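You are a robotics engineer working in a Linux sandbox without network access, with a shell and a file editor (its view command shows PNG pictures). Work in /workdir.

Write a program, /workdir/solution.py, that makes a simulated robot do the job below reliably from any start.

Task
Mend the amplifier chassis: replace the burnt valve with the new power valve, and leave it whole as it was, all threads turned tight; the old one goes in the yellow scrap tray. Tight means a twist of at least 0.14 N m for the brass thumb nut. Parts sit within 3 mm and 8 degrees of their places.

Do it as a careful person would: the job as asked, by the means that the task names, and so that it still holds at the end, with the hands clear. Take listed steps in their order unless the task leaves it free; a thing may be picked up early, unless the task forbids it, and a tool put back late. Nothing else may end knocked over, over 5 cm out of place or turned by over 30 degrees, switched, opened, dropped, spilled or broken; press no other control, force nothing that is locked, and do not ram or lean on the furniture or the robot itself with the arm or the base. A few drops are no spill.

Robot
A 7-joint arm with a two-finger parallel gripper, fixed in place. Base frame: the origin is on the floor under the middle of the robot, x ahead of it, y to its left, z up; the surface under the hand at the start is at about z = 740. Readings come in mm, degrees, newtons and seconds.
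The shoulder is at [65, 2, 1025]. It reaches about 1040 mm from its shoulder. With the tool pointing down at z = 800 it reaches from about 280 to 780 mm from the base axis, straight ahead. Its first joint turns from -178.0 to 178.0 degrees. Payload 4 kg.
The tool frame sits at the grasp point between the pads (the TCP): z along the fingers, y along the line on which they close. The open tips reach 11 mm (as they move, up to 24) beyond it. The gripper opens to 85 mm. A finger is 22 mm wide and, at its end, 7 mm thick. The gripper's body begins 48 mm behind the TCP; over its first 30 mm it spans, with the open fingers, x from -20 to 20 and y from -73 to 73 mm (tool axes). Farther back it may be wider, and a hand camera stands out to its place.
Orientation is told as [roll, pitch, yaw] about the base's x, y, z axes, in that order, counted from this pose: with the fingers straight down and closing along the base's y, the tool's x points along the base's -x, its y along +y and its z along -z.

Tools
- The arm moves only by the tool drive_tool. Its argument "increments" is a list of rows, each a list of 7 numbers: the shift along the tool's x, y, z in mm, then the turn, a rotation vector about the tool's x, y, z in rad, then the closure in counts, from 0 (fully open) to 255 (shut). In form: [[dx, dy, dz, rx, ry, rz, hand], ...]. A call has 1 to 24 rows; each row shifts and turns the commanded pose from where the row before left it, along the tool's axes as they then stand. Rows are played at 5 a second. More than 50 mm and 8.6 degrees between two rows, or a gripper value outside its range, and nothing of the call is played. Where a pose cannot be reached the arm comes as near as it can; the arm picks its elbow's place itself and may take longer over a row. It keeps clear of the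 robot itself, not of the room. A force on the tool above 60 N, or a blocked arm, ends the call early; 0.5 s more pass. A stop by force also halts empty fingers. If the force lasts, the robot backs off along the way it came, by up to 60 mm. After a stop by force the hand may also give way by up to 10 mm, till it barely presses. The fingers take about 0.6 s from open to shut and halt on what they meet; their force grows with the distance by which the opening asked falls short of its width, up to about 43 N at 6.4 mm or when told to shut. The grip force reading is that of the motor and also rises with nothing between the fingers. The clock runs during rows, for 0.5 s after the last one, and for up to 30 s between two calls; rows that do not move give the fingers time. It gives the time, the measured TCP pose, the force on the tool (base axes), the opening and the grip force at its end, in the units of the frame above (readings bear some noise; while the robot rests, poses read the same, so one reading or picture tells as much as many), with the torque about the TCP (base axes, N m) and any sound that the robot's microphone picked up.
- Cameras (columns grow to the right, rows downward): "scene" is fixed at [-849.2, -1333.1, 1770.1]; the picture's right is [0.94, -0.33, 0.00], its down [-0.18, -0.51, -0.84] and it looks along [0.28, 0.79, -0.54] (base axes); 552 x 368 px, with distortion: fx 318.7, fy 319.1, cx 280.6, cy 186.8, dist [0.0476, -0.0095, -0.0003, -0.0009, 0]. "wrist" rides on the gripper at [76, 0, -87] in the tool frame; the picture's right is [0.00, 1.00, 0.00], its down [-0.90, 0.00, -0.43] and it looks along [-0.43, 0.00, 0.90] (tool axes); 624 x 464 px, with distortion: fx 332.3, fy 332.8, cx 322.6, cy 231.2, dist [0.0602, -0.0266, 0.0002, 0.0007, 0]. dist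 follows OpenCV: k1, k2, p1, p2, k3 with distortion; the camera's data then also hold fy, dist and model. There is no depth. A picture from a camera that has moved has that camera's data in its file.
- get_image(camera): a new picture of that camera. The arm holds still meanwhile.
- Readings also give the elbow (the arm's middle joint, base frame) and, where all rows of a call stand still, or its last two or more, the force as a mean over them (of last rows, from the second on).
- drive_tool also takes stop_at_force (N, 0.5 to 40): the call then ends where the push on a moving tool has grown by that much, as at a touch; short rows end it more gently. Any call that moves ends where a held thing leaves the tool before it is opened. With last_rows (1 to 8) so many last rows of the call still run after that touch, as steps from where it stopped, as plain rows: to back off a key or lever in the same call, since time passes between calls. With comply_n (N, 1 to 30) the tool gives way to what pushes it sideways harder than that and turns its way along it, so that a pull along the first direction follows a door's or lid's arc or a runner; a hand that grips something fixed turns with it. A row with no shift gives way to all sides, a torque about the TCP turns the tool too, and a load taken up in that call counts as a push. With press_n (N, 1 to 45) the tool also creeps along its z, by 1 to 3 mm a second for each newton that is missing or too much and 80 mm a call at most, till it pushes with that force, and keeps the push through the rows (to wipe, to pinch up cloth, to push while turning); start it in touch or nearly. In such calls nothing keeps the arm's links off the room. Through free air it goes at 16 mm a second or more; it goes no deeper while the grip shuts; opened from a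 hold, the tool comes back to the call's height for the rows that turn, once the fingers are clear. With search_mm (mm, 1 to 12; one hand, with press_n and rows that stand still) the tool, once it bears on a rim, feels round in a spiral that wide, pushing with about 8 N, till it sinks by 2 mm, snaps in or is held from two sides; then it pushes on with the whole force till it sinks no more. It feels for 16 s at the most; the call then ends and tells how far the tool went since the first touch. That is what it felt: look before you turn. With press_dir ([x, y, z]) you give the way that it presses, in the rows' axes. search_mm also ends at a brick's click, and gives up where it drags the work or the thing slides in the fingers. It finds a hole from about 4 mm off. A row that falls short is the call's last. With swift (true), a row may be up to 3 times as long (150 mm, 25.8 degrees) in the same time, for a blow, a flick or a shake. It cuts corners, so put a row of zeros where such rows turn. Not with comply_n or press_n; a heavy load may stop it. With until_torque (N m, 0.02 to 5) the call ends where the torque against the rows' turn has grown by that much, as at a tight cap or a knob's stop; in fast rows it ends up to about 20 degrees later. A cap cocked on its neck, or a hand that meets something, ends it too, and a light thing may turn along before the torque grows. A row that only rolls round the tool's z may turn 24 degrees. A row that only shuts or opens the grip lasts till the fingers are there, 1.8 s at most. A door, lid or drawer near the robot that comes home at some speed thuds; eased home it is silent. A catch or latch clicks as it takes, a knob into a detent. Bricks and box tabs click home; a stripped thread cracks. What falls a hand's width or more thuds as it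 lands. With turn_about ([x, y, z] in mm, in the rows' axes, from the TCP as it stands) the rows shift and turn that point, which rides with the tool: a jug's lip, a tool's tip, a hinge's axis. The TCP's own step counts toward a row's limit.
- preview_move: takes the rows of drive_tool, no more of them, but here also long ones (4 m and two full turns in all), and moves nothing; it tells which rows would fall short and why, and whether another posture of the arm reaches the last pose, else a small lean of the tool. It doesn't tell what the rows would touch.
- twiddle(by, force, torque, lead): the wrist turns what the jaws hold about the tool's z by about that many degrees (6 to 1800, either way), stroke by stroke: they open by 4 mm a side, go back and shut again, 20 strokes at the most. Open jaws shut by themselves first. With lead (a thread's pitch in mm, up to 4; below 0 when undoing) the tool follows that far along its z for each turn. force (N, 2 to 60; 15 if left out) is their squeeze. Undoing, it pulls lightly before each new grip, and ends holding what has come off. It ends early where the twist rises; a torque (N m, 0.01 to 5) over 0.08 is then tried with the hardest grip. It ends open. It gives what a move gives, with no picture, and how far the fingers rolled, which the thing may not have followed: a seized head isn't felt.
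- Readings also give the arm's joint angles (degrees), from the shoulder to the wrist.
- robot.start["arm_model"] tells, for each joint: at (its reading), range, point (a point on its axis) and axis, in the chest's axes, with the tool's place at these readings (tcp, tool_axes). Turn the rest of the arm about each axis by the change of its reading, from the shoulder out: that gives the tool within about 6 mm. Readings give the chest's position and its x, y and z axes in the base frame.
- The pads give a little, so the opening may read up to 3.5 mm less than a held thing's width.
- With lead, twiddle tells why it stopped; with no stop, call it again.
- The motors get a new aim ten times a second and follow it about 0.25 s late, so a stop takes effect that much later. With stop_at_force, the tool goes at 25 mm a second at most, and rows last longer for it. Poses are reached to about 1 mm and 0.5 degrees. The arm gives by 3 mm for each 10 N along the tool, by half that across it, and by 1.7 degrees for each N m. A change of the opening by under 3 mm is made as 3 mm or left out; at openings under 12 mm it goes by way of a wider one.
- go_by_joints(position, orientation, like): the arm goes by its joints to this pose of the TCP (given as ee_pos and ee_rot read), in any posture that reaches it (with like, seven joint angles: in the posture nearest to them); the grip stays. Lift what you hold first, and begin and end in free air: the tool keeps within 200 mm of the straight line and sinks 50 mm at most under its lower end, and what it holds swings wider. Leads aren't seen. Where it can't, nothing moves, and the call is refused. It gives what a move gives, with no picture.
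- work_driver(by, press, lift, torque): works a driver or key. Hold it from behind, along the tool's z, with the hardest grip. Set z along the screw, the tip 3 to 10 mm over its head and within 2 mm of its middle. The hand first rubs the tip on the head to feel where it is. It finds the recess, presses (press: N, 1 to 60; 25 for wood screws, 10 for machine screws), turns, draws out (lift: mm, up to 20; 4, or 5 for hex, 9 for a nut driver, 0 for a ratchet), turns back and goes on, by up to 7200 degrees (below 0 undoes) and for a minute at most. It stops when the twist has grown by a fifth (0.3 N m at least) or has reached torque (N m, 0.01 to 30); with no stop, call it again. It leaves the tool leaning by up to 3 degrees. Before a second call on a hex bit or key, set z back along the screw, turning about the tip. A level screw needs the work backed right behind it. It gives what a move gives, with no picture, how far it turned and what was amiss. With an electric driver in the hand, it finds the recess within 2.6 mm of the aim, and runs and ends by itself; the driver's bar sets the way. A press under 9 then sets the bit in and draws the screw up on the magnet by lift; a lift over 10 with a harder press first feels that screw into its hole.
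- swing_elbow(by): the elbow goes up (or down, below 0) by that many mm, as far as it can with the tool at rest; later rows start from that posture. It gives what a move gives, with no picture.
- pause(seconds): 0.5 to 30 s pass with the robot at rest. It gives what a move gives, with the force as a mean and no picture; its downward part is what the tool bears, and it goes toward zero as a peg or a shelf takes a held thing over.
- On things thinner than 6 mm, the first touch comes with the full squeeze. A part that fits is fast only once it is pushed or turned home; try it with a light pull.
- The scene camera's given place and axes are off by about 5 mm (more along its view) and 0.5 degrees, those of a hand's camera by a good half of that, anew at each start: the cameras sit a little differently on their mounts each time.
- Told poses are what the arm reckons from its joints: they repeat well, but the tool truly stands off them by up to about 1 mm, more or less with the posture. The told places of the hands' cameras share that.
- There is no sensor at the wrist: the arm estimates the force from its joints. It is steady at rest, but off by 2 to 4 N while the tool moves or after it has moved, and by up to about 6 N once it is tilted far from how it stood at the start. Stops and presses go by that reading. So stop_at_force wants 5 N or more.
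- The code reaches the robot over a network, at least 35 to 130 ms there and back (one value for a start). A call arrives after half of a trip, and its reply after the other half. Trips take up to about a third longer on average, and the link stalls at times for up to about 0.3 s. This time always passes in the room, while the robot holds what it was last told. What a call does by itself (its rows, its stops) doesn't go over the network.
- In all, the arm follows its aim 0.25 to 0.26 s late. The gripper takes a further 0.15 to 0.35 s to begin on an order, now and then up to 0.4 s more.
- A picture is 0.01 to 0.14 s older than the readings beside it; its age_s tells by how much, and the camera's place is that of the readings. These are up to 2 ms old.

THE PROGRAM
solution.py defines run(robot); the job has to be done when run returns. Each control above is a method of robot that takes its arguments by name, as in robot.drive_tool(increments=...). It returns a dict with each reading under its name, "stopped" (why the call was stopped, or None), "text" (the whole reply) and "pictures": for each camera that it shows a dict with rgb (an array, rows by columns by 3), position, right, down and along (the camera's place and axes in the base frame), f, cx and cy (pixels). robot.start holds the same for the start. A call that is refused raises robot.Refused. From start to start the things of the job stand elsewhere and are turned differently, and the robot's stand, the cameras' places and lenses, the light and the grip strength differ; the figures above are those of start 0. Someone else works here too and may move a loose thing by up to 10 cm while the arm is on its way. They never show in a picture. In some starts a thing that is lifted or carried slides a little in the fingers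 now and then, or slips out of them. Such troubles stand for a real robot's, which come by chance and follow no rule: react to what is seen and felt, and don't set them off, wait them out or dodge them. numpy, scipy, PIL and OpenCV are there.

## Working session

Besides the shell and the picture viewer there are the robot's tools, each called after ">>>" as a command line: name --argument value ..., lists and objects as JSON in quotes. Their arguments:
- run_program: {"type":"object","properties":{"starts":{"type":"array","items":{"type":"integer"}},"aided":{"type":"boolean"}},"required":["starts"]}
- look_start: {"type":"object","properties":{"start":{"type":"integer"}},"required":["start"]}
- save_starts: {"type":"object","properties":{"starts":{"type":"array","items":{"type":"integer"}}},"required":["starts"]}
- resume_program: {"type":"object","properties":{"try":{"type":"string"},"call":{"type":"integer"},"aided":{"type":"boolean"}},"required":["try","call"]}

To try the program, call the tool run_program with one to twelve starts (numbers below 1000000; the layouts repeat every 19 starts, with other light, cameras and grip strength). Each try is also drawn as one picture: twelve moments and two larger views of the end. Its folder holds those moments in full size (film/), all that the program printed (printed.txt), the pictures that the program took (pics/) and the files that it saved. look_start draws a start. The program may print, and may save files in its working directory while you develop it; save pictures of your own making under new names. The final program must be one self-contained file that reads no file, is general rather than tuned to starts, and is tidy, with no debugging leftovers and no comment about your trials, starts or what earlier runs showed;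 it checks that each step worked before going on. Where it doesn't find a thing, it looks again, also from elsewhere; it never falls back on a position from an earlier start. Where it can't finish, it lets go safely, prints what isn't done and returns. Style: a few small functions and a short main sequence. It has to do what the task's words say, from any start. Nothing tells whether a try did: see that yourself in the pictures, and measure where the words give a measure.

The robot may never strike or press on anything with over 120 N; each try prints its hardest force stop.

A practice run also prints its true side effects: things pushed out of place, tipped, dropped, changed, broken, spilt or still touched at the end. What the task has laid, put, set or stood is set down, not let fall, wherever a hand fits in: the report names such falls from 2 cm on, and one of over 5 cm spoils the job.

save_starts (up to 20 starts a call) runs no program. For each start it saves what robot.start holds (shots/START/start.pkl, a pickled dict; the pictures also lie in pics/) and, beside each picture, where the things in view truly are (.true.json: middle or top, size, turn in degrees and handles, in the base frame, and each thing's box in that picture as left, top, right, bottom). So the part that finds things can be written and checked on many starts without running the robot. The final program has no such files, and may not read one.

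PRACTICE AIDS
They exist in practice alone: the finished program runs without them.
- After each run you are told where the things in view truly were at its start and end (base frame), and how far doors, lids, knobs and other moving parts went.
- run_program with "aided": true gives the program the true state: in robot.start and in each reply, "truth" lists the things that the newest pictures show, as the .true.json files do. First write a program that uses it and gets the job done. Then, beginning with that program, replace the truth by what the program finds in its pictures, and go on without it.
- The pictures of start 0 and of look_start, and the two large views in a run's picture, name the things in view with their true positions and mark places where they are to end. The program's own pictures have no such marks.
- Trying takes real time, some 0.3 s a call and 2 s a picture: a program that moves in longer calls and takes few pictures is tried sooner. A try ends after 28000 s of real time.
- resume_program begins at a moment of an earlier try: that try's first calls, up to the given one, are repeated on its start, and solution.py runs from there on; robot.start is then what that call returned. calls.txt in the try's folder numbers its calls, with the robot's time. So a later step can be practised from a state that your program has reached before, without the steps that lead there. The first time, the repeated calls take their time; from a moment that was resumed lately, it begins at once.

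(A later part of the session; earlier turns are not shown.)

View /workdir/pics/a.png

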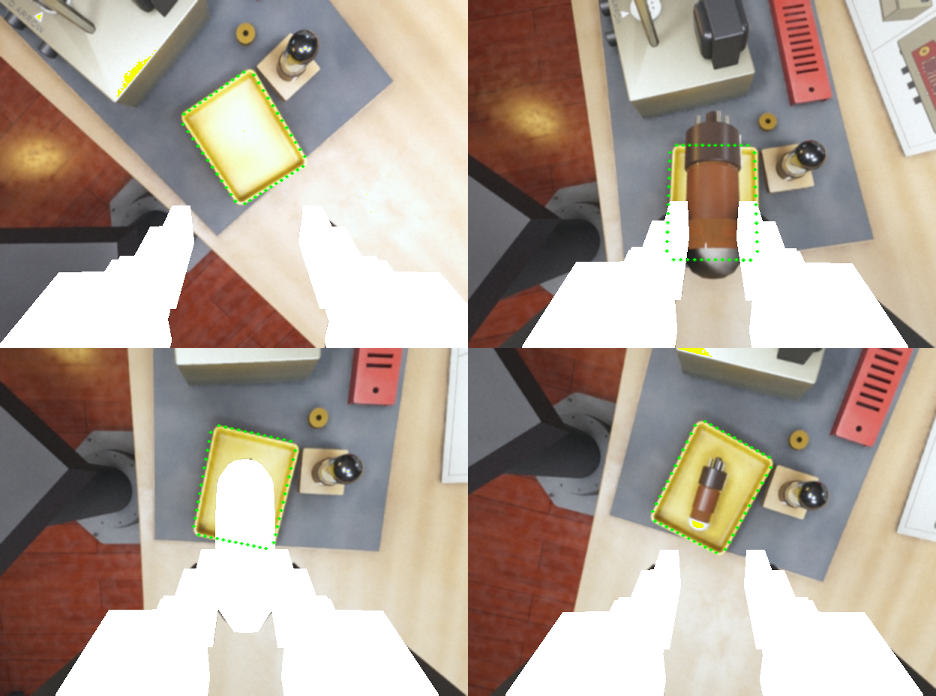

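```bash
cd /workdir && ls && wc -l src/*.py && cat src/10_base.py src/20_hand.py
```

```text
__pycache__
build.sh
dev.py
dev_drop.py
dev_plug.py
devtail.py
dump.py
dump_land.py
e_chassis.py
e_fit.py
e_held.py
e_land.py
e_misc.py
e_nut.py
e_reg.py
ed1.py
ed2.py
ed3.py
edit.py
ev.py
geo.py
kin.py
land_a.pkl
land_b.pkl
landed.py
lg.py
lib.py
m0.npy
m1.txt
m2.txt
mkstate.py
mock.py
mock2.py
mock3.py
mont.py
moved.py
o1.txt
o2.txt
p1.py
p2.py
p3.py
p4.py
p5.py
p6.py
pics
prof.py
runs
shots
slips.py
smoke.py
solution.py
sp.pkl
src
src_v1
src_v2
src_v3
start0
t1.py
t10.py
t11.py
t12.py
t13.py
t14.py
t15.py
t16.py
t17.py
t18.py
t19.py
t2.py
t20.py
t21.py
t22.py
t23.py
t24.py
t25.py
t26.py
t27.py
t28.py
t29.py
t3.py
t30.py
t31.py
t32.py
t33.py
t34.py
t35.py
t36.py
t37.py
t38.py
t4.py
t40.py
t41.py
t42.py
t43.py
t44.py
t45.py
t46.py
t47.py
t48.py
t49.py
t5.py
t50.py
t51.py
t52.py
t6.py
t7.py
t8.py
t9.py
truths.py
vm.py
vw.py
x1.py
x2.py
x3.py
x4.py
x5.py
x6.py
  125 src/10_base.py
  119 src/20_hand.py
  190 src/25_parts.py
  269 src/30_view.py
  255 src/40_arm.py
  227 src/50_find.py
  225 src/60_handle.py
  326 src/70_job.py
 1736 total
"""Replace the burnt valve of the amplifier chassis and close it up again.

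Lengths are in mm and angles in degrees. A pose is a 4 x 4 matrix in the base frame.
"""
from contextlib import suppress
from dataclasses import dataclass
from functools import lru_cache, partial
from itertools import islice, product, takewhile

import cv2
import numpy as np
from scipy.optimize import least_squares
from scipy.spatial.transform import Rotation


class Failed(Exception):
    """A step that could not be done."""


class Missing(Failed):
    """A thing that is not to be found, or not to be reached where it lies."""


# ---------------------------------------------------------------- geometry

def shift(x=0.0, y=0.0, z=0.0):
    pose = np.eye(4)
    pose[:3, 3] = x, y, z
    return pose


def turn(axis, degrees):
    i, j = {"x": (1, 2), "y": (2, 0), "z": (0, 1)}[axis]
    c, s = np.cos(np.radians(degrees)), np.sin(np.radians(degrees))
    pose = np.eye(4)
    pose[i, i], pose[i, j], pose[j, i], pose[j, j] = c, -s, s, c
    return pose


def flat(x, y, yaw=0.0, z=0.0):
    return shift(x, y, z) @ turn("z", yaw)


def twist(six):
    """The pose of a shift and a rotation vector."""
    pose = shift(*six[:3])
    pose[:3, :3] = Rotation.from_rotvec(six[3:], degrees=True).as_matrix()
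    return pose


inv = np.linalg.inv
norm = np.linalg.norm


def unit(vectors):
    return vectors / (norm(vectors, axis=-1, keepdims=True) + 1e-9)


def dot(a, b):
    return np.sum(a * b, axis=-1)


def cross(a, b):
    return a[..., [1, 2, 0]] * b[..., [2, 0, 1]] - a[..., [2, 0, 1]] * b[..., [1, 2, 0]]


def place(pose, points):
    return np.asarray(points, float) @ pose[:3, :3].T + pose[:3, 3]


def wrap(degrees):
    return (degrees + 180) % 360 - 180


def bearing(vector):
    return np.degrees(np.arctan2(vector[1], vector[0]))


def yaw_of(pose):
    return bearing(pose[:2, 0])


def tilt_of(pose):
    return np.degrees(np.arccos(np.clip(pose[2, 2], -1, 1)))


def raised(pose, by):
    return shift(z=by) @ pose


def nudged(pose, six):
    """The pose shifted along and turned about the base's axes, as laid through its origin."""
    return shift(*pose[:3, 3]) @ twist(six) @ shift(*-pose[:3, 3]) @ pose


def facing(pose, yaw):
    """The pose, or the same turned half round, whichever has its x nearer to the yaw."""
    return pose if abs(wrap(yaw_of(pose) - yaw)) <= 90 else pose @ turn("z", 180)


def gap(a, b):
    """Distance and angle between two poses."""
    step = inv(a) @ b
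    return norm(step[:3, 3]), np.degrees(Rotation.from_matrix(step[:3, :3]).magnitude())


def between(a, b, part):
    step = inv(a) @ b
    return a @ twist(part * np.r_[step[:3, 3], Rotation.from_matrix(step[:3, :3]).as_rotvec(degrees=True)])


def circle(x, y, z, radius, count=36):
    angle = np.linspace(0, 2 * np.pi, count + 1)
    return np.c_[x + radius * np.cos(angle), y + radius * np.sin(angle), np.full(count + 1, z)]


def line(a, b, count=12):
    return np.linspace(a, b, count + 1)


def rectangle(x, y, z, length, width, count=12):
    """The four sides of a rectangle without their corners."""
    a, b, c, d = length / 2, width / 2, length / 2 - 4, width / 2 - 4
    return ([line((x - c, y + s, z), (x + c, y + s, z), count) for s in (-b, b)]
            + [line((x + s, y - d, z), (x + s, y + d, z), count) for s in (-a, a)])


# ---------------------------------------------------------------- the robot's shape and reach

DOWN = turn("y", 180)
SHOULDER = np.array([60.0, 0.0, 1025.0])
UPPER_ARM, FOREARM, HAND = 420.7, 314.4, 309.5
JOINT_LOW = np.array([-175, -126, -175, 2, -175, -117, -175])
JOINT_HIGH = np.array([175, 126, 175, 145, 175, 117, 175])
CAMERA = shift(76, 0, -87) @ turn("y", -25.5)
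OPEN = 85.3


def fingertip(opening):
    """How far the fingers reach beyond the TCP."""
    return np.sqrt(57.15 ** 2 - (opening / 2 - 5.2) ** 2) - 32.5


def finger_boxes(opening):
    """Pad, finger and links of both sides as (low, high) corners in the tool frame."""
    y, z = opening / 2, fingertip(opening)
    right = [((-11, y, z - 38), (11, y + 7.5, z)),
             ((-9, y + 6, z - 38), (9, y + 14, z - 14)),
             ((-14, y + 3, z - 52), (14, y + 16, z - 37)),
             ((-14, y + 3, z - 72), (14, y + 33, z - 44)),
             ((-20, y + 1, z - 72), (20, y + 14, z - 45))]
    return right + [((a[0], -b[1], a[2]), (b[0], -a[1], b[2])) for a, b in right]


def box_points(low, high, pitch):
    """Points all over the surface of a box."""
    axes = [np.linspace(a, b, int(np.ceil((b - a) / pitch)) + 1) for a, b in zip(low, high)]
    grid = np.stack(np.meshgrid(*axes), -1).reshape(-1, 3)
    return grid[((grid == low) | (grid == high)).any(axis=1)]


@lru_cache(maxsize=None)
def hand_points(opening):
    """The surface of fingers, gripper body, camera and wrist in the tool frame."""
    bulk = [((-20, -68, -100), (20, 68, -48)), ((30, -32, -135), (102, 32, -76))]
    rings = [circle(0, 0, z, 40 if z > -140 else 50, 16) for z in range(-78, -370, -24)]
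    return np.vstack([box_points(low, high, 6) for low, high in finger_boxes(opening)]
                     + [box_points(low, high, 16) for low, high in bulk] + rings)


def joint_angles(poses, swings):
    """Joint angles [swing, pose, joint] with the elbow swung aside from upright; NaN where out of reach."""
    poses, (_, y, z) = np.asarray(poses), np.eye(3)
    tool_y, tool_z = poses[:, :3, 1], poses[:, :3, 2]
    wrist = poses[:, :3, 3] - HAND * tool_z - SHOULDER
    far, out = norm(wrist, axis=1, keepdims=True), unit(wrist)
    along = (UPPER_ARM ** 2 - FOREARM ** 2 + far ** 2) / (2 * far)
    aside = np.sqrt(np.where(along < UPPER_ARM, UPPER_ARM ** 2 - along ** 2, np.nan))
    up = unit(z - out[:, 2:] * out)
    swing = np.radians(swings)[:, None, None]
    elbow = along * out + aside * (np.cos(swing) * up + np.sin(swing) * cross(out, up))
    upper, fore = unit(elbow), unit(wrist - elbow)
    axis4 = unit(cross(upper, fore))
    axis2, axis6 = (axis * np.where(dot(axis, axis4) < 0, -1, 1)[..., None]
                    for axis in (unit(cross(z, upper)), unit(cross(fore, tool_z))))
    turns = ((y, axis2, z), (z, upper, axis2), (axis2, axis4, -upper), (upper, fore, axis4),
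             (axis4, axis6, -fore), (fore, tool_z, axis6), (axis6, -tool_y, -tool_z))
    return np.degrees(np.stack([np.arctan2(dot(cross(a, b), axis), dot(a, b)) for a, b, axis in turns], -1))


def tool_pose(q):
    return (shift(*SHOULDER) @ turn("z", q[0]) @ turn("y", q[1]) @ turn("z", -q[2]) @ shift(z=UPPER_ARM)
            @ turn("y", q[3]) @ turn("z", -q[4]) @ shift(z=FOREARM)
            @ turn("y", q[5]) @ turn("z", 180 - q[6]) @ shift(z=HAND))


def posture(poses):
    """The least strained way through neighbouring poses: its strain (inf if none) and its joint angles."""
    swings = np.arange(-40, 41, 10)
    q = joint_angles(poses, swings)
    margin = np.nan_to_num(np.minimum(q - JOINT_LOW, JOINT_HIGH - q)).min(axis=1)
    jump = np.nan_to_num(np.abs(np.diff(q, axis=1, prepend=q[:, :1]))).max(axis=(1, 2))
    strain = (np.abs(swings) / 25 + np.sum(np.clip(1 - margin / 30, 0, 1) ** 2, axis=1) * 4
              + np.clip(1 - np.nan_to_num(np.abs(q[..., 5])).min(axis=1) / 20, 0, 1) * 2)
    strain[(margin.min(axis=1) < 6) | (jump > 50)] = np.inf
    return strain.min(), q[np.argmin(strain)]


def steps_between(a, b, length=25, angle=8):
    far, turned = gap(a, b)
    count = max(1, int(np.ceil(max(far / length, turned / angle))))
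    return [between(a, b, i / count) for i in range(count + 1)]


def corner_distance(a, b):
    return np.where((a > 0) & (b > 0), np.hypot(a, b), np.maximum(a, b))


@dataclass
class Solid:
    """An upright obstacle: a rectangle around the pose, grown by a radius, up to a height."""
    pose: np.ndarray
    half: tuple
    top: float
    radius: float = 0.0

    def aside(self, points):
        x, y = np.abs((points[:, :2] - self.pose[:2, 3]) @ self.pose[:2, :2]).T
        return corner_distance(x - self.half[0], y - self.half[1]) - self.radius

    def distance(self, points):
        return corner_distance(self.aside(points), points[:, 2] - self.top)


def clearance(pose, points, solids):
    """The least distance, counted up to 40 mm, from points that ride with the pose to the solids."""
    points, least = place(pose, points), 40.0
    points = np.asfortranarray(points[points[:, 2] < max((solid.top for solid in solids), default=0) + least])
    low, high = points.min(axis=0, initial=np.inf), points.max(axis=0, initial=-np.inf)
    for solid in solids:
        x, y, span = *solid.pose[:2, 3], sum(solid.half) + solid.radius + least
        if low[2] < solid.top + least and max(low[0] - x, x - high[0], low[1] - y, y - high[1]) < span:
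            least = solid.distance(points).min(initial=least)
    return least
```

```bash
cd /workdir && cat src/25_parts.py src/30_view.py
```

```text
# ---------------------------------------------------------------- the things of the job

TABLE, MAT, BLOCK_TOP, TRAY_FLOOR, TRAY_RIM = 740.0, 750.0, 766.5, 754.0, 774.0
PLATE, SOCKET_TOP, GUARD_TOP, STUD_TOP = 805.0, 810.0, 893.0, 908.0
GUARD_HEIGHT, NUT_HEIGHT = 17.0, 13.0
NUT_TOP = GUARD_TOP + NUT_HEIGHT
SOCKET_X = 28.0
STUDS = {"left nut": -70.0, "right nut": 70.0}
BLOCK_ON_BOARD = shift(205, 60, BLOCK_TOP - MAT)
CLEAR_HEIGHT = STUD_TOP + 25
BACK = shift(z=-55)
PITCH, THREAD, SWING, TIGHT = 1.0, 6.3, 239.0, 0.25

# Board and chassis have x to the right and y to the back; the chassis has its origin between the studs.
# Nut and guard have their origin in their top face. A valve has it under its base, z up, the stripe toward -y.
LYING = turn("y", 92) @ shift(z=-31)
PIN_HOLES = place(turn("z", 22.5), circle(0, 0, 0, 8.7, 8)[:8])
USUAL = {"guard": np.eye(4), "nut": np.eye(4), "valve": LYING}
RESTING = {"guard": GUARD_HEIGHT, "nut": NUT_HEIGHT, "valve": 15.1}
WIDTH = {"guard": 46, "nut": 21, "valve": 28}
OPENING = {"guard": 59, "nut": 34, "valve": 36}
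GRIP_HEIGHT = {"guard": 7, "nut": 13}
POINTS = {"guard": box_points((-84, -23, -GUARD_HEIGHT), (84, 23, 0), 12),
          "nut": np.vstack([circle(0, 0, z, r, 16) for z, r in ((0, 10.8), (-9, 10.8), (-NUT_HEIGHT, 6.5))]),
          "valve": np.vstack([circle(0, 0, z, r, 12) for z, r in
                              ((-14, 4), (-10, 10), (0, 15.4), (21, 15.4), (35, 14), (50, 14), (64, 14), (76, 5))])}


def kind_of(name):
    return name.split()[-1]


def is_upright(pose):
    return tilt_of(pose) < 45


def askew(name, pose):
    """By how much a thing is tilted from the way it usually lies."""
    return abs(tilt_of(pose) - tilt_of(USUAL[kind_of(name)]))


def lowest(name, pose):
    return place(pose, POINTS[kind_of(name)])[:, 2].min()


def board_solids(board):
    """The mat, and the leaflet that leans back behind it."""
    leaflet = [Solid(board @ shift(12, 275 + 19 * i), (225, 105), 780 + 33 * i) for i in range(8)]
    return [Solid(board, (303, 148), MAT), *leaflet]


def block_solids(block):
    return [Solid(block, (23, 23), BLOCK_TOP, 3)]


def chassis_solids(chassis):
    """Body, knobs and transformers; cans, posts and studs."""
    boxes = [(0, 30, (130, 70), PLATE), (0, -48, (105, 10), 792), (-86, 72, (38, 29), 867), (90, 72, (33, 28), 862)]
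    rounds = [(-14, 72, 863, 17.5), (30, 72, 857, 11.5),
              *[(x, 0, top, radius) for x in STUDS.values() for top, radius in ((GUARD_TOP, 5.5), (STUD_TOP, 3.5))]]
    return ([Solid(chassis @ shift(x, y), half, top) for x, y, half, top in boxes]
            + [Solid(chassis @ shift(x, y), (0, 0), top, radius) for x, y, top, radius in rounds])


def tray_solids(tray):
    return ([Solid(tray, (65, 50), TRAY_FLOOR)]
            + [Solid(tray @ shift(x=x), (2, 50), TRAY_RIM) for x in (-63, 63)]
            + [Solid(tray @ shift(y=y), (65, 2), TRAY_RIM) for y in (-48, 48)])


def part_solids(kind, radius, pose):
    """The ground plan of a part that lies anyhow, with its corners rounded."""
    points = place(pose, POINTS[kind])
    middle, size, yaw = cv2.minAreaRect(np.float32(points[:, :2]))
    return [Solid(flat(*middle, yaw), np.maximum(np.array(size) / 2 - radius, 0), points[:, 2].max(), radius)]


class Bench(dict):
    """The poses of the things, by name, as last seen or left."""
    shapes = {"board": board_solids, "block": block_solids, "tray": tray_solids, "chassis": chassis_solids,
              "guard": partial(part_solids, "guard", 0), "nut": partial(part_solids, "nut", 11),
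              "valve": partial(part_solids, "valve", 15.5)}

    def solids(self, but=None):
        return [Solid(np.eye(4), (2000, 2000), TABLE)] + [
            solid for name, pose in self.items() if name != but for solid in self.shapes[kind_of(name)](pose)]

    def things(self, but=None):
        """The solids that stand over the mat."""
        return [solid for solid in self.solids(but) if solid.top > MAT]

    def buried(self, starts, ends, but=None):
        """For straight lines, the length that lies within things."""
        points = np.linspace(starts, ends, 41)[1:]
        inside = np.any([solid.distance(points.reshape(-1, 3)) < -1 for solid in self.solids(but)], axis=0)
        return inside.reshape(points.shape[:-1]).mean(axis=0) * norm(points[-1] - starts, axis=-1)

    def rest(self, name, pose, below=np.inf):
        """A part's pose let straight down, or up, onto whatever is lower than that height."""
        points = place(pose, POINTS[kind_of(name)])
        return raised(pose, max(np.max(solid.top - points[solid.aside(points) < 0, 2], initial=-np.inf)
                                for solid in self.solids(name) if solid.top < max(below, TABLE + 1)))

    def on_chassis(self, x, height):
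        return self["chassis"] @ shift(x, 0, height - PLATE)

    def seat(self, name):
        """Where a part sits on the chassis; for a valve, the socket beside the good one."""
        if kind_of(name) == "valve":
            good = place(inv(self["chassis"]), self["good valve"][:3, 3])
            return self.on_chassis(-SOCKET_X * np.sign(good[0]), SOCKET_TOP)
        return self.on_chassis(0, GUARD_TOP) if name == "guard" else self.on_chassis(STUDS[name], NUT_TOP)

    def is_mounted(self, name):
        """Whether a part is on its seat, or a nut at least on its stud."""
        off = self[name][:3, 3] - self.seat(name)[:3, 3]
        return norm(off[:2]) < 4 and abs(off[2]) < (THREAD + 3 if name in STUDS else 4) and tilt_of(self[name]) < 10


def pieces(*curves):
    """An outline: the curves cut into straight pieces [piece, end, axis]."""
    return np.vstack([np.stack([curve[:-1], curve[1:]], axis=1) for curve in curves])


def unhidden(outline, eye, inside):
    """The pieces of an outline that the eye sees past the body for which inside(x, y, z) holds."""
    middles = outline.mean(axis=1)
    rays = middles + unit(eye - middles) * np.arange(1.0, 40.0)[:, None, None]
    return outline[~inside(*rays.T).any(axis=1)]


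def flanks(eye, radius, low, high, count=6):
    """The two lines that bound an upright cylinder for the eye."""
    angle = np.degrees(np.arccos(radius / max(norm(eye[:2]), 1.05 * radius)))
    return [place(turn("z", bearing(eye) + side), line((radius, 0, low), (radius, 0, high), count))
            for side in (-angle, angle)]


def nut_outline(eye):
    """Head, collar and bore."""
    outline = pieces(circle(0, 0, 0, 10.8), circle(0, 0, -9, 10.8), circle(0, 0, -NUT_HEIGHT, 6.5, 20),
                     circle(0, 0, 0, 3.2, 12), circle(0, 0, -NUT_HEIGHT, 3.2, 12),
                     *flanks(eye, 10.8, -8.5, -0.5, 4), *flanks(eye, 6.5, -12.5, -9.5, 2))
    return unhidden(outline, eye, lambda x, y, z: (np.hypot(x, y) < np.where(z > -8.9, 10.6, 6.3))
                    & (np.abs(z + NUT_HEIGHT / 2) < 6.4))


def guard_outline(eye):
    """A channel of thin sheet with slots and two holes in its face."""
    face = 0 if eye[2] > 0 else -1.6
    slots = [line((x + side, -12, face), (x + side, 12, face), 2) for x in range(-45, 46, 10) for side in (-2.3, 2.3)]
    ends = [line((x, -19, face), (x, 19, face), 8) for x in (-83.7, 83.7)]
    walls = [place(shift(y=y) @ turn("x", 90), side) for y in (-22.7, 22.7) for side in rectangle(0, -8.5, 0, 167.5, 17)]
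    outline = pieces(*slots, *ends, *walls, *[circle(x, 0, face, 3.4, 10) for x in STUDS.values()])
    return unhidden(outline, eye, lambda x, y, z: (np.abs(x) < 83.5) & (np.abs(y) < 22.5) & (np.abs(z + 8.5) < 8.4)
                    & ((z > -1.5) | (np.abs(y) > 21)))


def socket_outline(eye):
    return pieces(circle(0, 0, 0, 3.9, 16), *[circle(x, y, 0, 1.35, 6) for x, y, _ in PIN_HOLES])


def chassis_outline(eye):
    """The edges of the plate that the transformers don't hide, and the tops of the two cans."""
    return pieces(line((-126, -40, 0), (126, -40, 0), 30), line((-40, 100, 0), (50, 100, 0), 8),
                  *[line((x, -36, 0), (x, 45, 0), 14) for x in (-130, 130)],
                  circle(-14, 72, 58, 15.4, 20), circle(30, 72, 52, 9.4, 12))


def block_outline(eye):
    return pieces(*rectangle(0, 0, 0, 52, 52, 8), circle(0, 0, 0, 10.6, 24))


def valve_outline(eye, burnt=False):
    """Base, dome and mica discs of a valve; a burnt one shows its glass instead of the discs."""
    far = norm(eye[:2])
    angle = np.linspace(-1, 1, 13)[:, None]

    def arc(radius, z, span):
        return radius * (np.cos(angle * span) * (1, 0, 0) + np.sin(angle * span) * (0, 1, 0)) + (0, 0, z)

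    sight = np.array([far, 0, (eye[2] - 64.2) * 13.7 / 11.9])
    toward, near = unit(sight), 13.7 / norm(sight)
    rim = np.cos(angle * 1.57) * (-toward[2], 0, toward[0]) + np.sin(angle * 1.57) * (0, 1, 0)
    dome = (near * toward + np.sqrt(1 - near ** 2) * rim) * (13.7, 13.7, 11.9) + (0, 0, 64.2)
    glass = flanks((far, 0), 13.8, 26, 58) if burnt else [arc(12.3, 28.5, 0.8), arc(12.3, 58, 0.8)]
    outline = pieces(*flanks((far, 0), 15.3, 2, 19), arc(15.3, 0.1, 1.3), arc(15.3, 20.3, 1.3), *glass, dome)
    return place(turn("z", bearing(eye)), outline)


# ---------------------------------------------------------------- pictures

def balanced(rgb):
    """A picture without its colour cast, as judged from what is nearly grey in it."""
    tints = (rgb + 8) / (rgb[..., 1:2] + 8)
    grey = np.vstack([tints[np.abs(tints - 1).max(axis=2) < 0.14], (1, 1, 1)])
    return np.float32((rgb + 8) / np.median(grey, axis=0) - 8)


class View:
    """A picture of the hand camera, corrected for its mounting error and blank where the blinds hide the bench."""

    def __init__(self, picture, mount, blinds):
        self.rgb = balanced(cv2.GaussianBlur(picture["rgb"].astype(np.float32), (0, 0), 0.7))
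        self.told = shift(*picture["position"])
        self.told[:3, :3] = Rotation.from_matrix(
            np.c_[picture["right"], picture["down"], picture["along"]]).as_matrix()
        self.focal = np.array([picture["f"], picture.get("fy", picture["f"])])
        self.centre = np.array([picture["cx"], picture["cy"]])
        self.lens = picture.get("dist", np.zeros(5))
        self.camera = self.told @ twist(mount)
        hidden = np.zeros(self.rgb.shape[:2], np.uint8)
        for points in blinds:
            cv2.fillConvexPoly(hidden, cv2.convexHull(np.int32(np.round(self.pixels(points)))), 1)
        self.rgb[cv2.dilate(hidden, np.ones((5, 5))) > 0] = np.nan

    def pixels(self, points, camera=None):
        local = place(inv(self.camera if camera is None else camera), points)
        xy = np.clip(local[..., :2] / np.maximum(local[..., 2:], 1.0), -1.6, 1.6)
        x, y = xy[..., 0], xy[..., 1]
        k1, k2, p1, p2, k3 = self.lens
        r2 = x * x + y * y
        bent = xy * (1 + r2 * (k1 + r2 * (k2 + r2 * k3)))[..., None]
        bent += np.stack([2 * p1 * x * y + p2 * (r2 + 2 * x * x), p1 * (r2 + 2 * y * y) + 2 * p2 * x * y], -1)
        return bent * self.focal + self.centre

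    def at_pixels(self, pixels):
        """The colours at a 2-D array of pixels; NaN outside the picture and where it is blank."""
        return cv2.remap(self.rgb, np.float32(pixels), None, cv2.INTER_LINEAR,
                         borderMode=cv2.BORDER_CONSTANT, borderValue=(np.nan,) * 3)

    def colours(self, points):
        return self.at_pixels(self.pixels(points))


def nearest_edges(view, outline, reach):
    """For each piece of an outline: its normal, how far along it the strongest near edge lies, and its strength."""
    a, b = view.pixels(outline).transpose(1, 0, 2)
    normal = unit((b - a)[:, ::-1] * (1, -1))
    steps = np.arange(-reach - 0.75, reach + 0.76, 0.25)
    profile = np.mean([view.at_pixels((a + (b - a) * part)[:, None] + steps[:, None] * normal[:, None])
                       for part in (0.2, 0.5, 0.8)], axis=0)
    profile = np.sqrt(profile + 4)
    slope = np.nan_to_num(norm(profile[:, 4:] - profile[:, :-4], axis=2))
    peak = (slope[:, 1:-1] >= slope[:, :-2]) & (slope[:, 1:-1] > slope[:, 2:])
    steps, slope = steps[3:-3], slope[:, 1:-1] * peak
    best = np.argmax(slope * np.exp(-0.5 * (steps / reach) ** 2), axis=1)
    seen = np.isfinite(profile).all(axis=(1, 2))
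    return normal, steps[best], np.where(seen, slope[np.arange(len(best)), best], np.nan)


def edge_pulls(view, outline, poses, reach):
    """For each piece of the outline at the first pose: the way to its edge, its weight, and its way at the others."""
    shape = outline(place(inv(poses[0]), view.camera[:3, 3]))
    normal, miss, strength = nearest_edges(view, place(poses[0], shape), reach)
    across = np.array([dot(view.pixels(place(pose, shape.mean(axis=1))), normal) for pose in poses])
    return np.c_[miss, strength, (across[1:] - across[0]).T]


def fit_edges(views, outline, guess, axes, numbers):
    """Shift and turn a pose along the axes till its outline lies on edges; also gives the share of it that does."""
    count = len(axes)
    for reach in (12, 8, 5, 5, 3, 2, 1.5)[numbers.any() * 2:]:
        poses = [nudged(guess, (numbers + nudge) @ axes) for nudge in (np.zeros(count), *(np.eye(count) / 10))]
        pulls = np.nan_to_num(np.vstack([edge_pulls(view, outline, poses, reach) for view in views]))
        miss, trust, slope, step = pulls[:, 0], np.clip(pulls[:, 1] / 0.8, 0, 1), pulls[:, 2:] * 10, np.zeros(count)
        for _ in range(6):
            weighted = slope.T * trust / (1 + trust * (2 * (slope @ step - miss) / reach) ** 2) ** 1.4
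            step = np.linalg.solve(weighted @ slope + np.eye(count), weighted @ miss - numbers)
        numbers = numbers + step
    pose = nudged(guess, numbers @ axes)
    strength = np.concatenate([edge_pulls(view, outline, [pose], 1)[:, 1] for view in views])
    return pose, np.sum(strength > 0.25) / max(np.isfinite(strength).sum(), 0.4 * len(strength))


def fit_pose(views, outline, guesses, leeway):
    """The best fit near any of the guesses, within a leeway of shifts and turns (0: fixed), and its match."""
    axes = np.diag(leeway)[np.flatnonzero(leeway)]
    best, most = guesses[0], 0
    for start in [np.zeros(len(axes)), *(0.6 * np.eye(len(axes))), *(-0.6 * np.eye(len(axes)))]:
        for guess in guesses:
            pose, quality = fit_edges(views, outline, guess, axes, start)
            if quality > most + 0.03:
                best, most = pose, quality
        if most > 0.85:
            break
    return best, most


def grid(half, pitch):
    axis = np.arange(-(half // pitch), half // pitch + 1) * float(pitch)
    return np.meshgrid(axis, axis)


def contrast(values, spread, full):
    """How far each value lies over those around it, from -1 to 1; 0 where nothing is seen."""
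    seen = np.isfinite(values)
    mean = (cv2.GaussianBlur(np.nan_to_num(values), (0, 0), spread)
            / (cv2.GaussianBlur(np.float32(seen), (0, 0), spread) + 1e-6))
    return np.nan_to_num(np.clip((values - mean) / full, -1, 1))


def band(x, y, half_x, half_y, inner, outer):
    """1 where a point lies between two distances from the border of a rectangle (inside is below 0)."""
    out = np.maximum(np.abs(x) - half_x, np.abs(y) - half_y)
    return 1.0 * ((out >= inner) & (out < outer))


def ring(x, y, inner, outer):
    return 1.0 * ((np.hypot(x, y) >= inner) & (np.hypot(x, y) < outer))


@dataclass
class Kind:
    """How a thing looks from above: its outline, and colour features with where they are high or low around it."""
    name: str
    outline: object
    cues: list
    size: float
    pitch: float
    yaws: range
    distance: float
    least: float
    quality: float = 0.5
    leeway: tuple = (10, 10, 0, 0, 0, 5)
    rests: tuple = ()

    def search(self, view, plane, half):
        """The matches on a level plane, within half of its origin, as (score, pose) from the best one down."""
        x, y = grid(half + self.size, self.pitch)
        colours = np.log(view.colours(place(plane, np.dstack([x, y, 0 * x]))) + 8).transpose(2, 0, 1)
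        features = [np.float32(feature(*colours)) for feature, _ in self.cues]
        u, v = grid(self.size, self.pitch)
        best, best_yaw = np.full(x.shape, -1.0), np.zeros(x.shape)
        for yaw in self.yaws:
            c, s = np.cos(np.radians(yaw)), np.sin(np.radians(yaw))
            score = np.min([correlate(feature, weights(c * u + s * v, c * v - s * u))
                            for feature, (_, weights) in zip(features, self.cues)], axis=0)
            best_yaw[score > best] = yaw
            best = np.maximum(best, score)
        best[np.maximum(np.abs(x), np.abs(y)) > half] = -1
        while True:
            at = np.unravel_index(np.argmax(best), best.shape)
            yield best[at], plane @ flat(x[at], y[at], best_yaw[at])
            best[np.hypot(x - x[at], y - y[at]) < max(self.size / 5, 15)] = -1

    def matches(self, view, plane, half):
        return islice(takewhile(lambda match: match[0] > self.least, self.search(view, plane, half)), 12)

    def sight(self, view, guess, half):
        """The thing's pose within half of the guess and level with it, or None."""
        best, most = None, 0
        for score, pose in islice(self.matches(view, guess, half), 4):
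            pose = facing(pose, yaw_of(guess)) if self.yaws.stop == 180 else pose
            pose, quality = fit_pose([view], self.outline, [pose], self.leeway)
            pose[2, 3] = guess[2, 3]
            if quality > self.quality and score + quality > most:
                best, most = pose, score + quality
        return best


def correlate(feature, weights):
    weights = np.where(weights > 0, weights / weights.clip(0).sum(), weights / (-weights).clip(0).sum()) / 2
    return cv2.filter2D(feature, -1, np.float32(weights), borderType=cv2.BORDER_CONSTANT)


def warm(r, g, b):
    return contrast(np.minimum(r - b, 0.5) + 0.3 * g.clip(4.2), 6, 0.1)


def yellow(r, g, b):
    return contrast(2 * g - b - 0.5 * r, 10, 0.25)


def red(r, g, b):
    return contrast(r - g, 12, 0.15)


def holds(margin):
    """1 where a test of colour is passed by a margin of 1, and -1 where it is failed so or nothing is seen."""
    return np.nan_to_num(np.clip(margin, -1, 1), nan=-1)


def brown(r, g, b):
    return holds(np.minimum((0.13 - np.abs(r - g - 0.2)) / 0.05, (r - 2 * g + b + 0.04) / 0.04))


def rusty(r, g, b):
    return holds((0.2 - np.abs(r - g - 0.42)) / 0.08)


def brassy(r, g, b):
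    return holds((g - b + 1.2 * np.clip(g - 5.2, 0, None) - 0.4) / 0.1)


def white(r, g, b):
    return holds((b - 4.85) / 0.3)


def dark(r, g, b):
    disc = cv2.getStructuringElement(cv2.MORPH_ELLIPSE, (21, 21))
    spots = cv2.morphologyEx(cv2.medianBlur(np.nan_to_num(g), 3), cv2.MORPH_BLACKHAT, disc)
    return np.clip(spots / 0.3 - 0.5, 0, 2) * np.nan_to_num(np.clip((0.5 - r + b) / 0.2, 0, 1))


BOARD = Kind("board", lambda eye: pieces(*rectangle(0, 0, 0, 602, 292, 30)),
             [(warm, lambda x, y: band(x, y, 301, 146, 0, 30) - band(x, y, 301, 146, -30, 0))],
             385, 6, range(0, 180, 2), 560, 0.4, leeway=(10, 10, 6, 0, 0, 5))
CHASSIS = Kind("chassis", chassis_outline,
               [(warm, lambda x, y: (band(x, y - 30, 130, 70, -12, 0) - band(x, y - 30, 130, 70, 3, 15)) * (y < 40)),
                (lambda r, g, b: contrast(r + g - b, 12, 0.3),
                 lambda x, y: band(x, y - 15, 120, 15, -15, 0) - band(np.abs(x) - 92, y - 72, 28, 18, -18, 0))],
               190, 3, range(0, 360, 3), 330, 0.2, 0.72, (10, 10, 5, 0, 0, 5))
BLOCK = Kind("block", block_outline, [(warm, lambda x, y: band(x, y, 26, 26, -8, 0) - band(x, y, 26, 26, 2, 8))],
             50, 2, range(-10, 11, 2), 220, 0.3)
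TRAY = Kind("tray", lambda eye: pieces(*rectangle(0, 0, 0, 130, 100)),
            [(yellow, lambda x, y: band(x, y, 65, 50, -12, 0) - band(x, y, 65, 50, 3, 18))],
            110, 3, range(0, 180, 3), 300, 0.4)
SOCKET = Kind("socket", socket_outline,
              [(lambda r, g, b: contrast(g, 10, 0.3), lambda x, y: ring(x, y, 5.5, 15) - ring(x, y, 0, 3.5))],
              16, 0.5, range(1), 180, 0.3, leeway=(5, 5, 0, 0, 0, 0))
GUARD = Kind("guard", guard_outline, [(red, lambda x, y: band(x, y, 84, 23, -9, 0) - band(x, y, 84, 23, 2, 12))],
             104, 2, range(0, 180, 2), 250, 0.25, 0.6,
             rests=tuple(turn("y", pitch) @ turn("x", roll) @ shift(z=GUARD_HEIGHT / 2)
                         for pitch in range(-45, 46, 15) for roll in (0, 90, 180, 270)))
NUT = Kind("nut", nut_outline, [(brassy, lambda x, y: ring(x, y, 3.5, 9) - ring(x, y, 13, 17))],
           20, 1, range(1), 180, 0.45, 0.68, (5, 5, 0, 0, 0, 0),
           tuple(turn("z", yaw) @ turn("y", tilt) @ shift(z=NUT_HEIGHT / 2)
                 for yaw, tilt in [(0, 0), (0, 180), *product(range(0, 360, 30), (47, 90))]))
VALVE_RESTS = tuple(turn("y", pitch) @ LYING for pitch in range(-39, 40, 13))
SPARE = Kind("new valve", valve_outline,
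             [(brown, lambda x, y: band(x + 21, y, 10, 15, -12, 0) - band(x - 10, y, 18, 10, -12, 0)
               - band(x + 21, y, 10, 15, 3, 9) * (np.abs(y) > 15)),
              (dark, lambda x, y: ring(x - 32, y, 0, 13) * (x > 33) - ring(x - 32, y, 17, 24) * (x > 28)
               - band(x - 14, y, 11, 8, -12, 0))],
             60, 1.5, range(0, 360, 4), 220, 0.35, 0.65, rests=VALVE_RESTS)
BURNT = Kind("burnt valve", partial(valve_outline, burnt=True),
             [(rusty, lambda x, y: band(x - 11, y, 20, 12, -12, 0) - band(x - 11, y, 20, 13, 2, 10)),
              (white, lambda x, y: ring(x - 32, y, 0, 11) * (x > 34) - band(x - 10, y, 18, 10, -12, 0))],
             60, 1.5, range(0, 360, 4), 220, 0.45, 0.6, rests=VALVE_RESTS)
PARTS = {"guard": GUARD, "new valve": SPARE, "burnt valve": BURNT, **dict.fromkeys(STUDS, NUT)}


def with_stripe(view, valve):
    """The upright valve's pose turned so that its white stripe points along -y; None if the stripe is not in sight."""
    eye = bearing(place(inv(valve), view.camera[:3, 3]))
    angles = eye + np.arange(-90.0, 91.0)
    around = 15.4 * np.c_[np.cos(np.radians(angles)), np.sin(np.radians(angles)), 0 * angles]
    blue = np.median(view.colours(place(valve, [around + (0, 0, z) for z in range(4, 17)]))[..., 2], axis=0)
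    blue = np.nan_to_num(blue, nan=255)
    ratio = (blue[14:-14] + 8) / (np.maximum(blue[:-28], blue[28:]) + 8)
    at = np.argmax(ratio)
    if not 1.6 < ratio[at] or np.isnan(view.colours(place(valve, [[around[at + 14] + (0, 0, 10)]]))).any():
        return None
    window = slice(at, at + 29)
    weights = np.clip(blue[window] - (blue[at + 14] + max(blue[at], blue[at + 28])) / 2, 0, None)
    return valve @ turn("z", np.average(angles[window], weights=weights) + 90)
```

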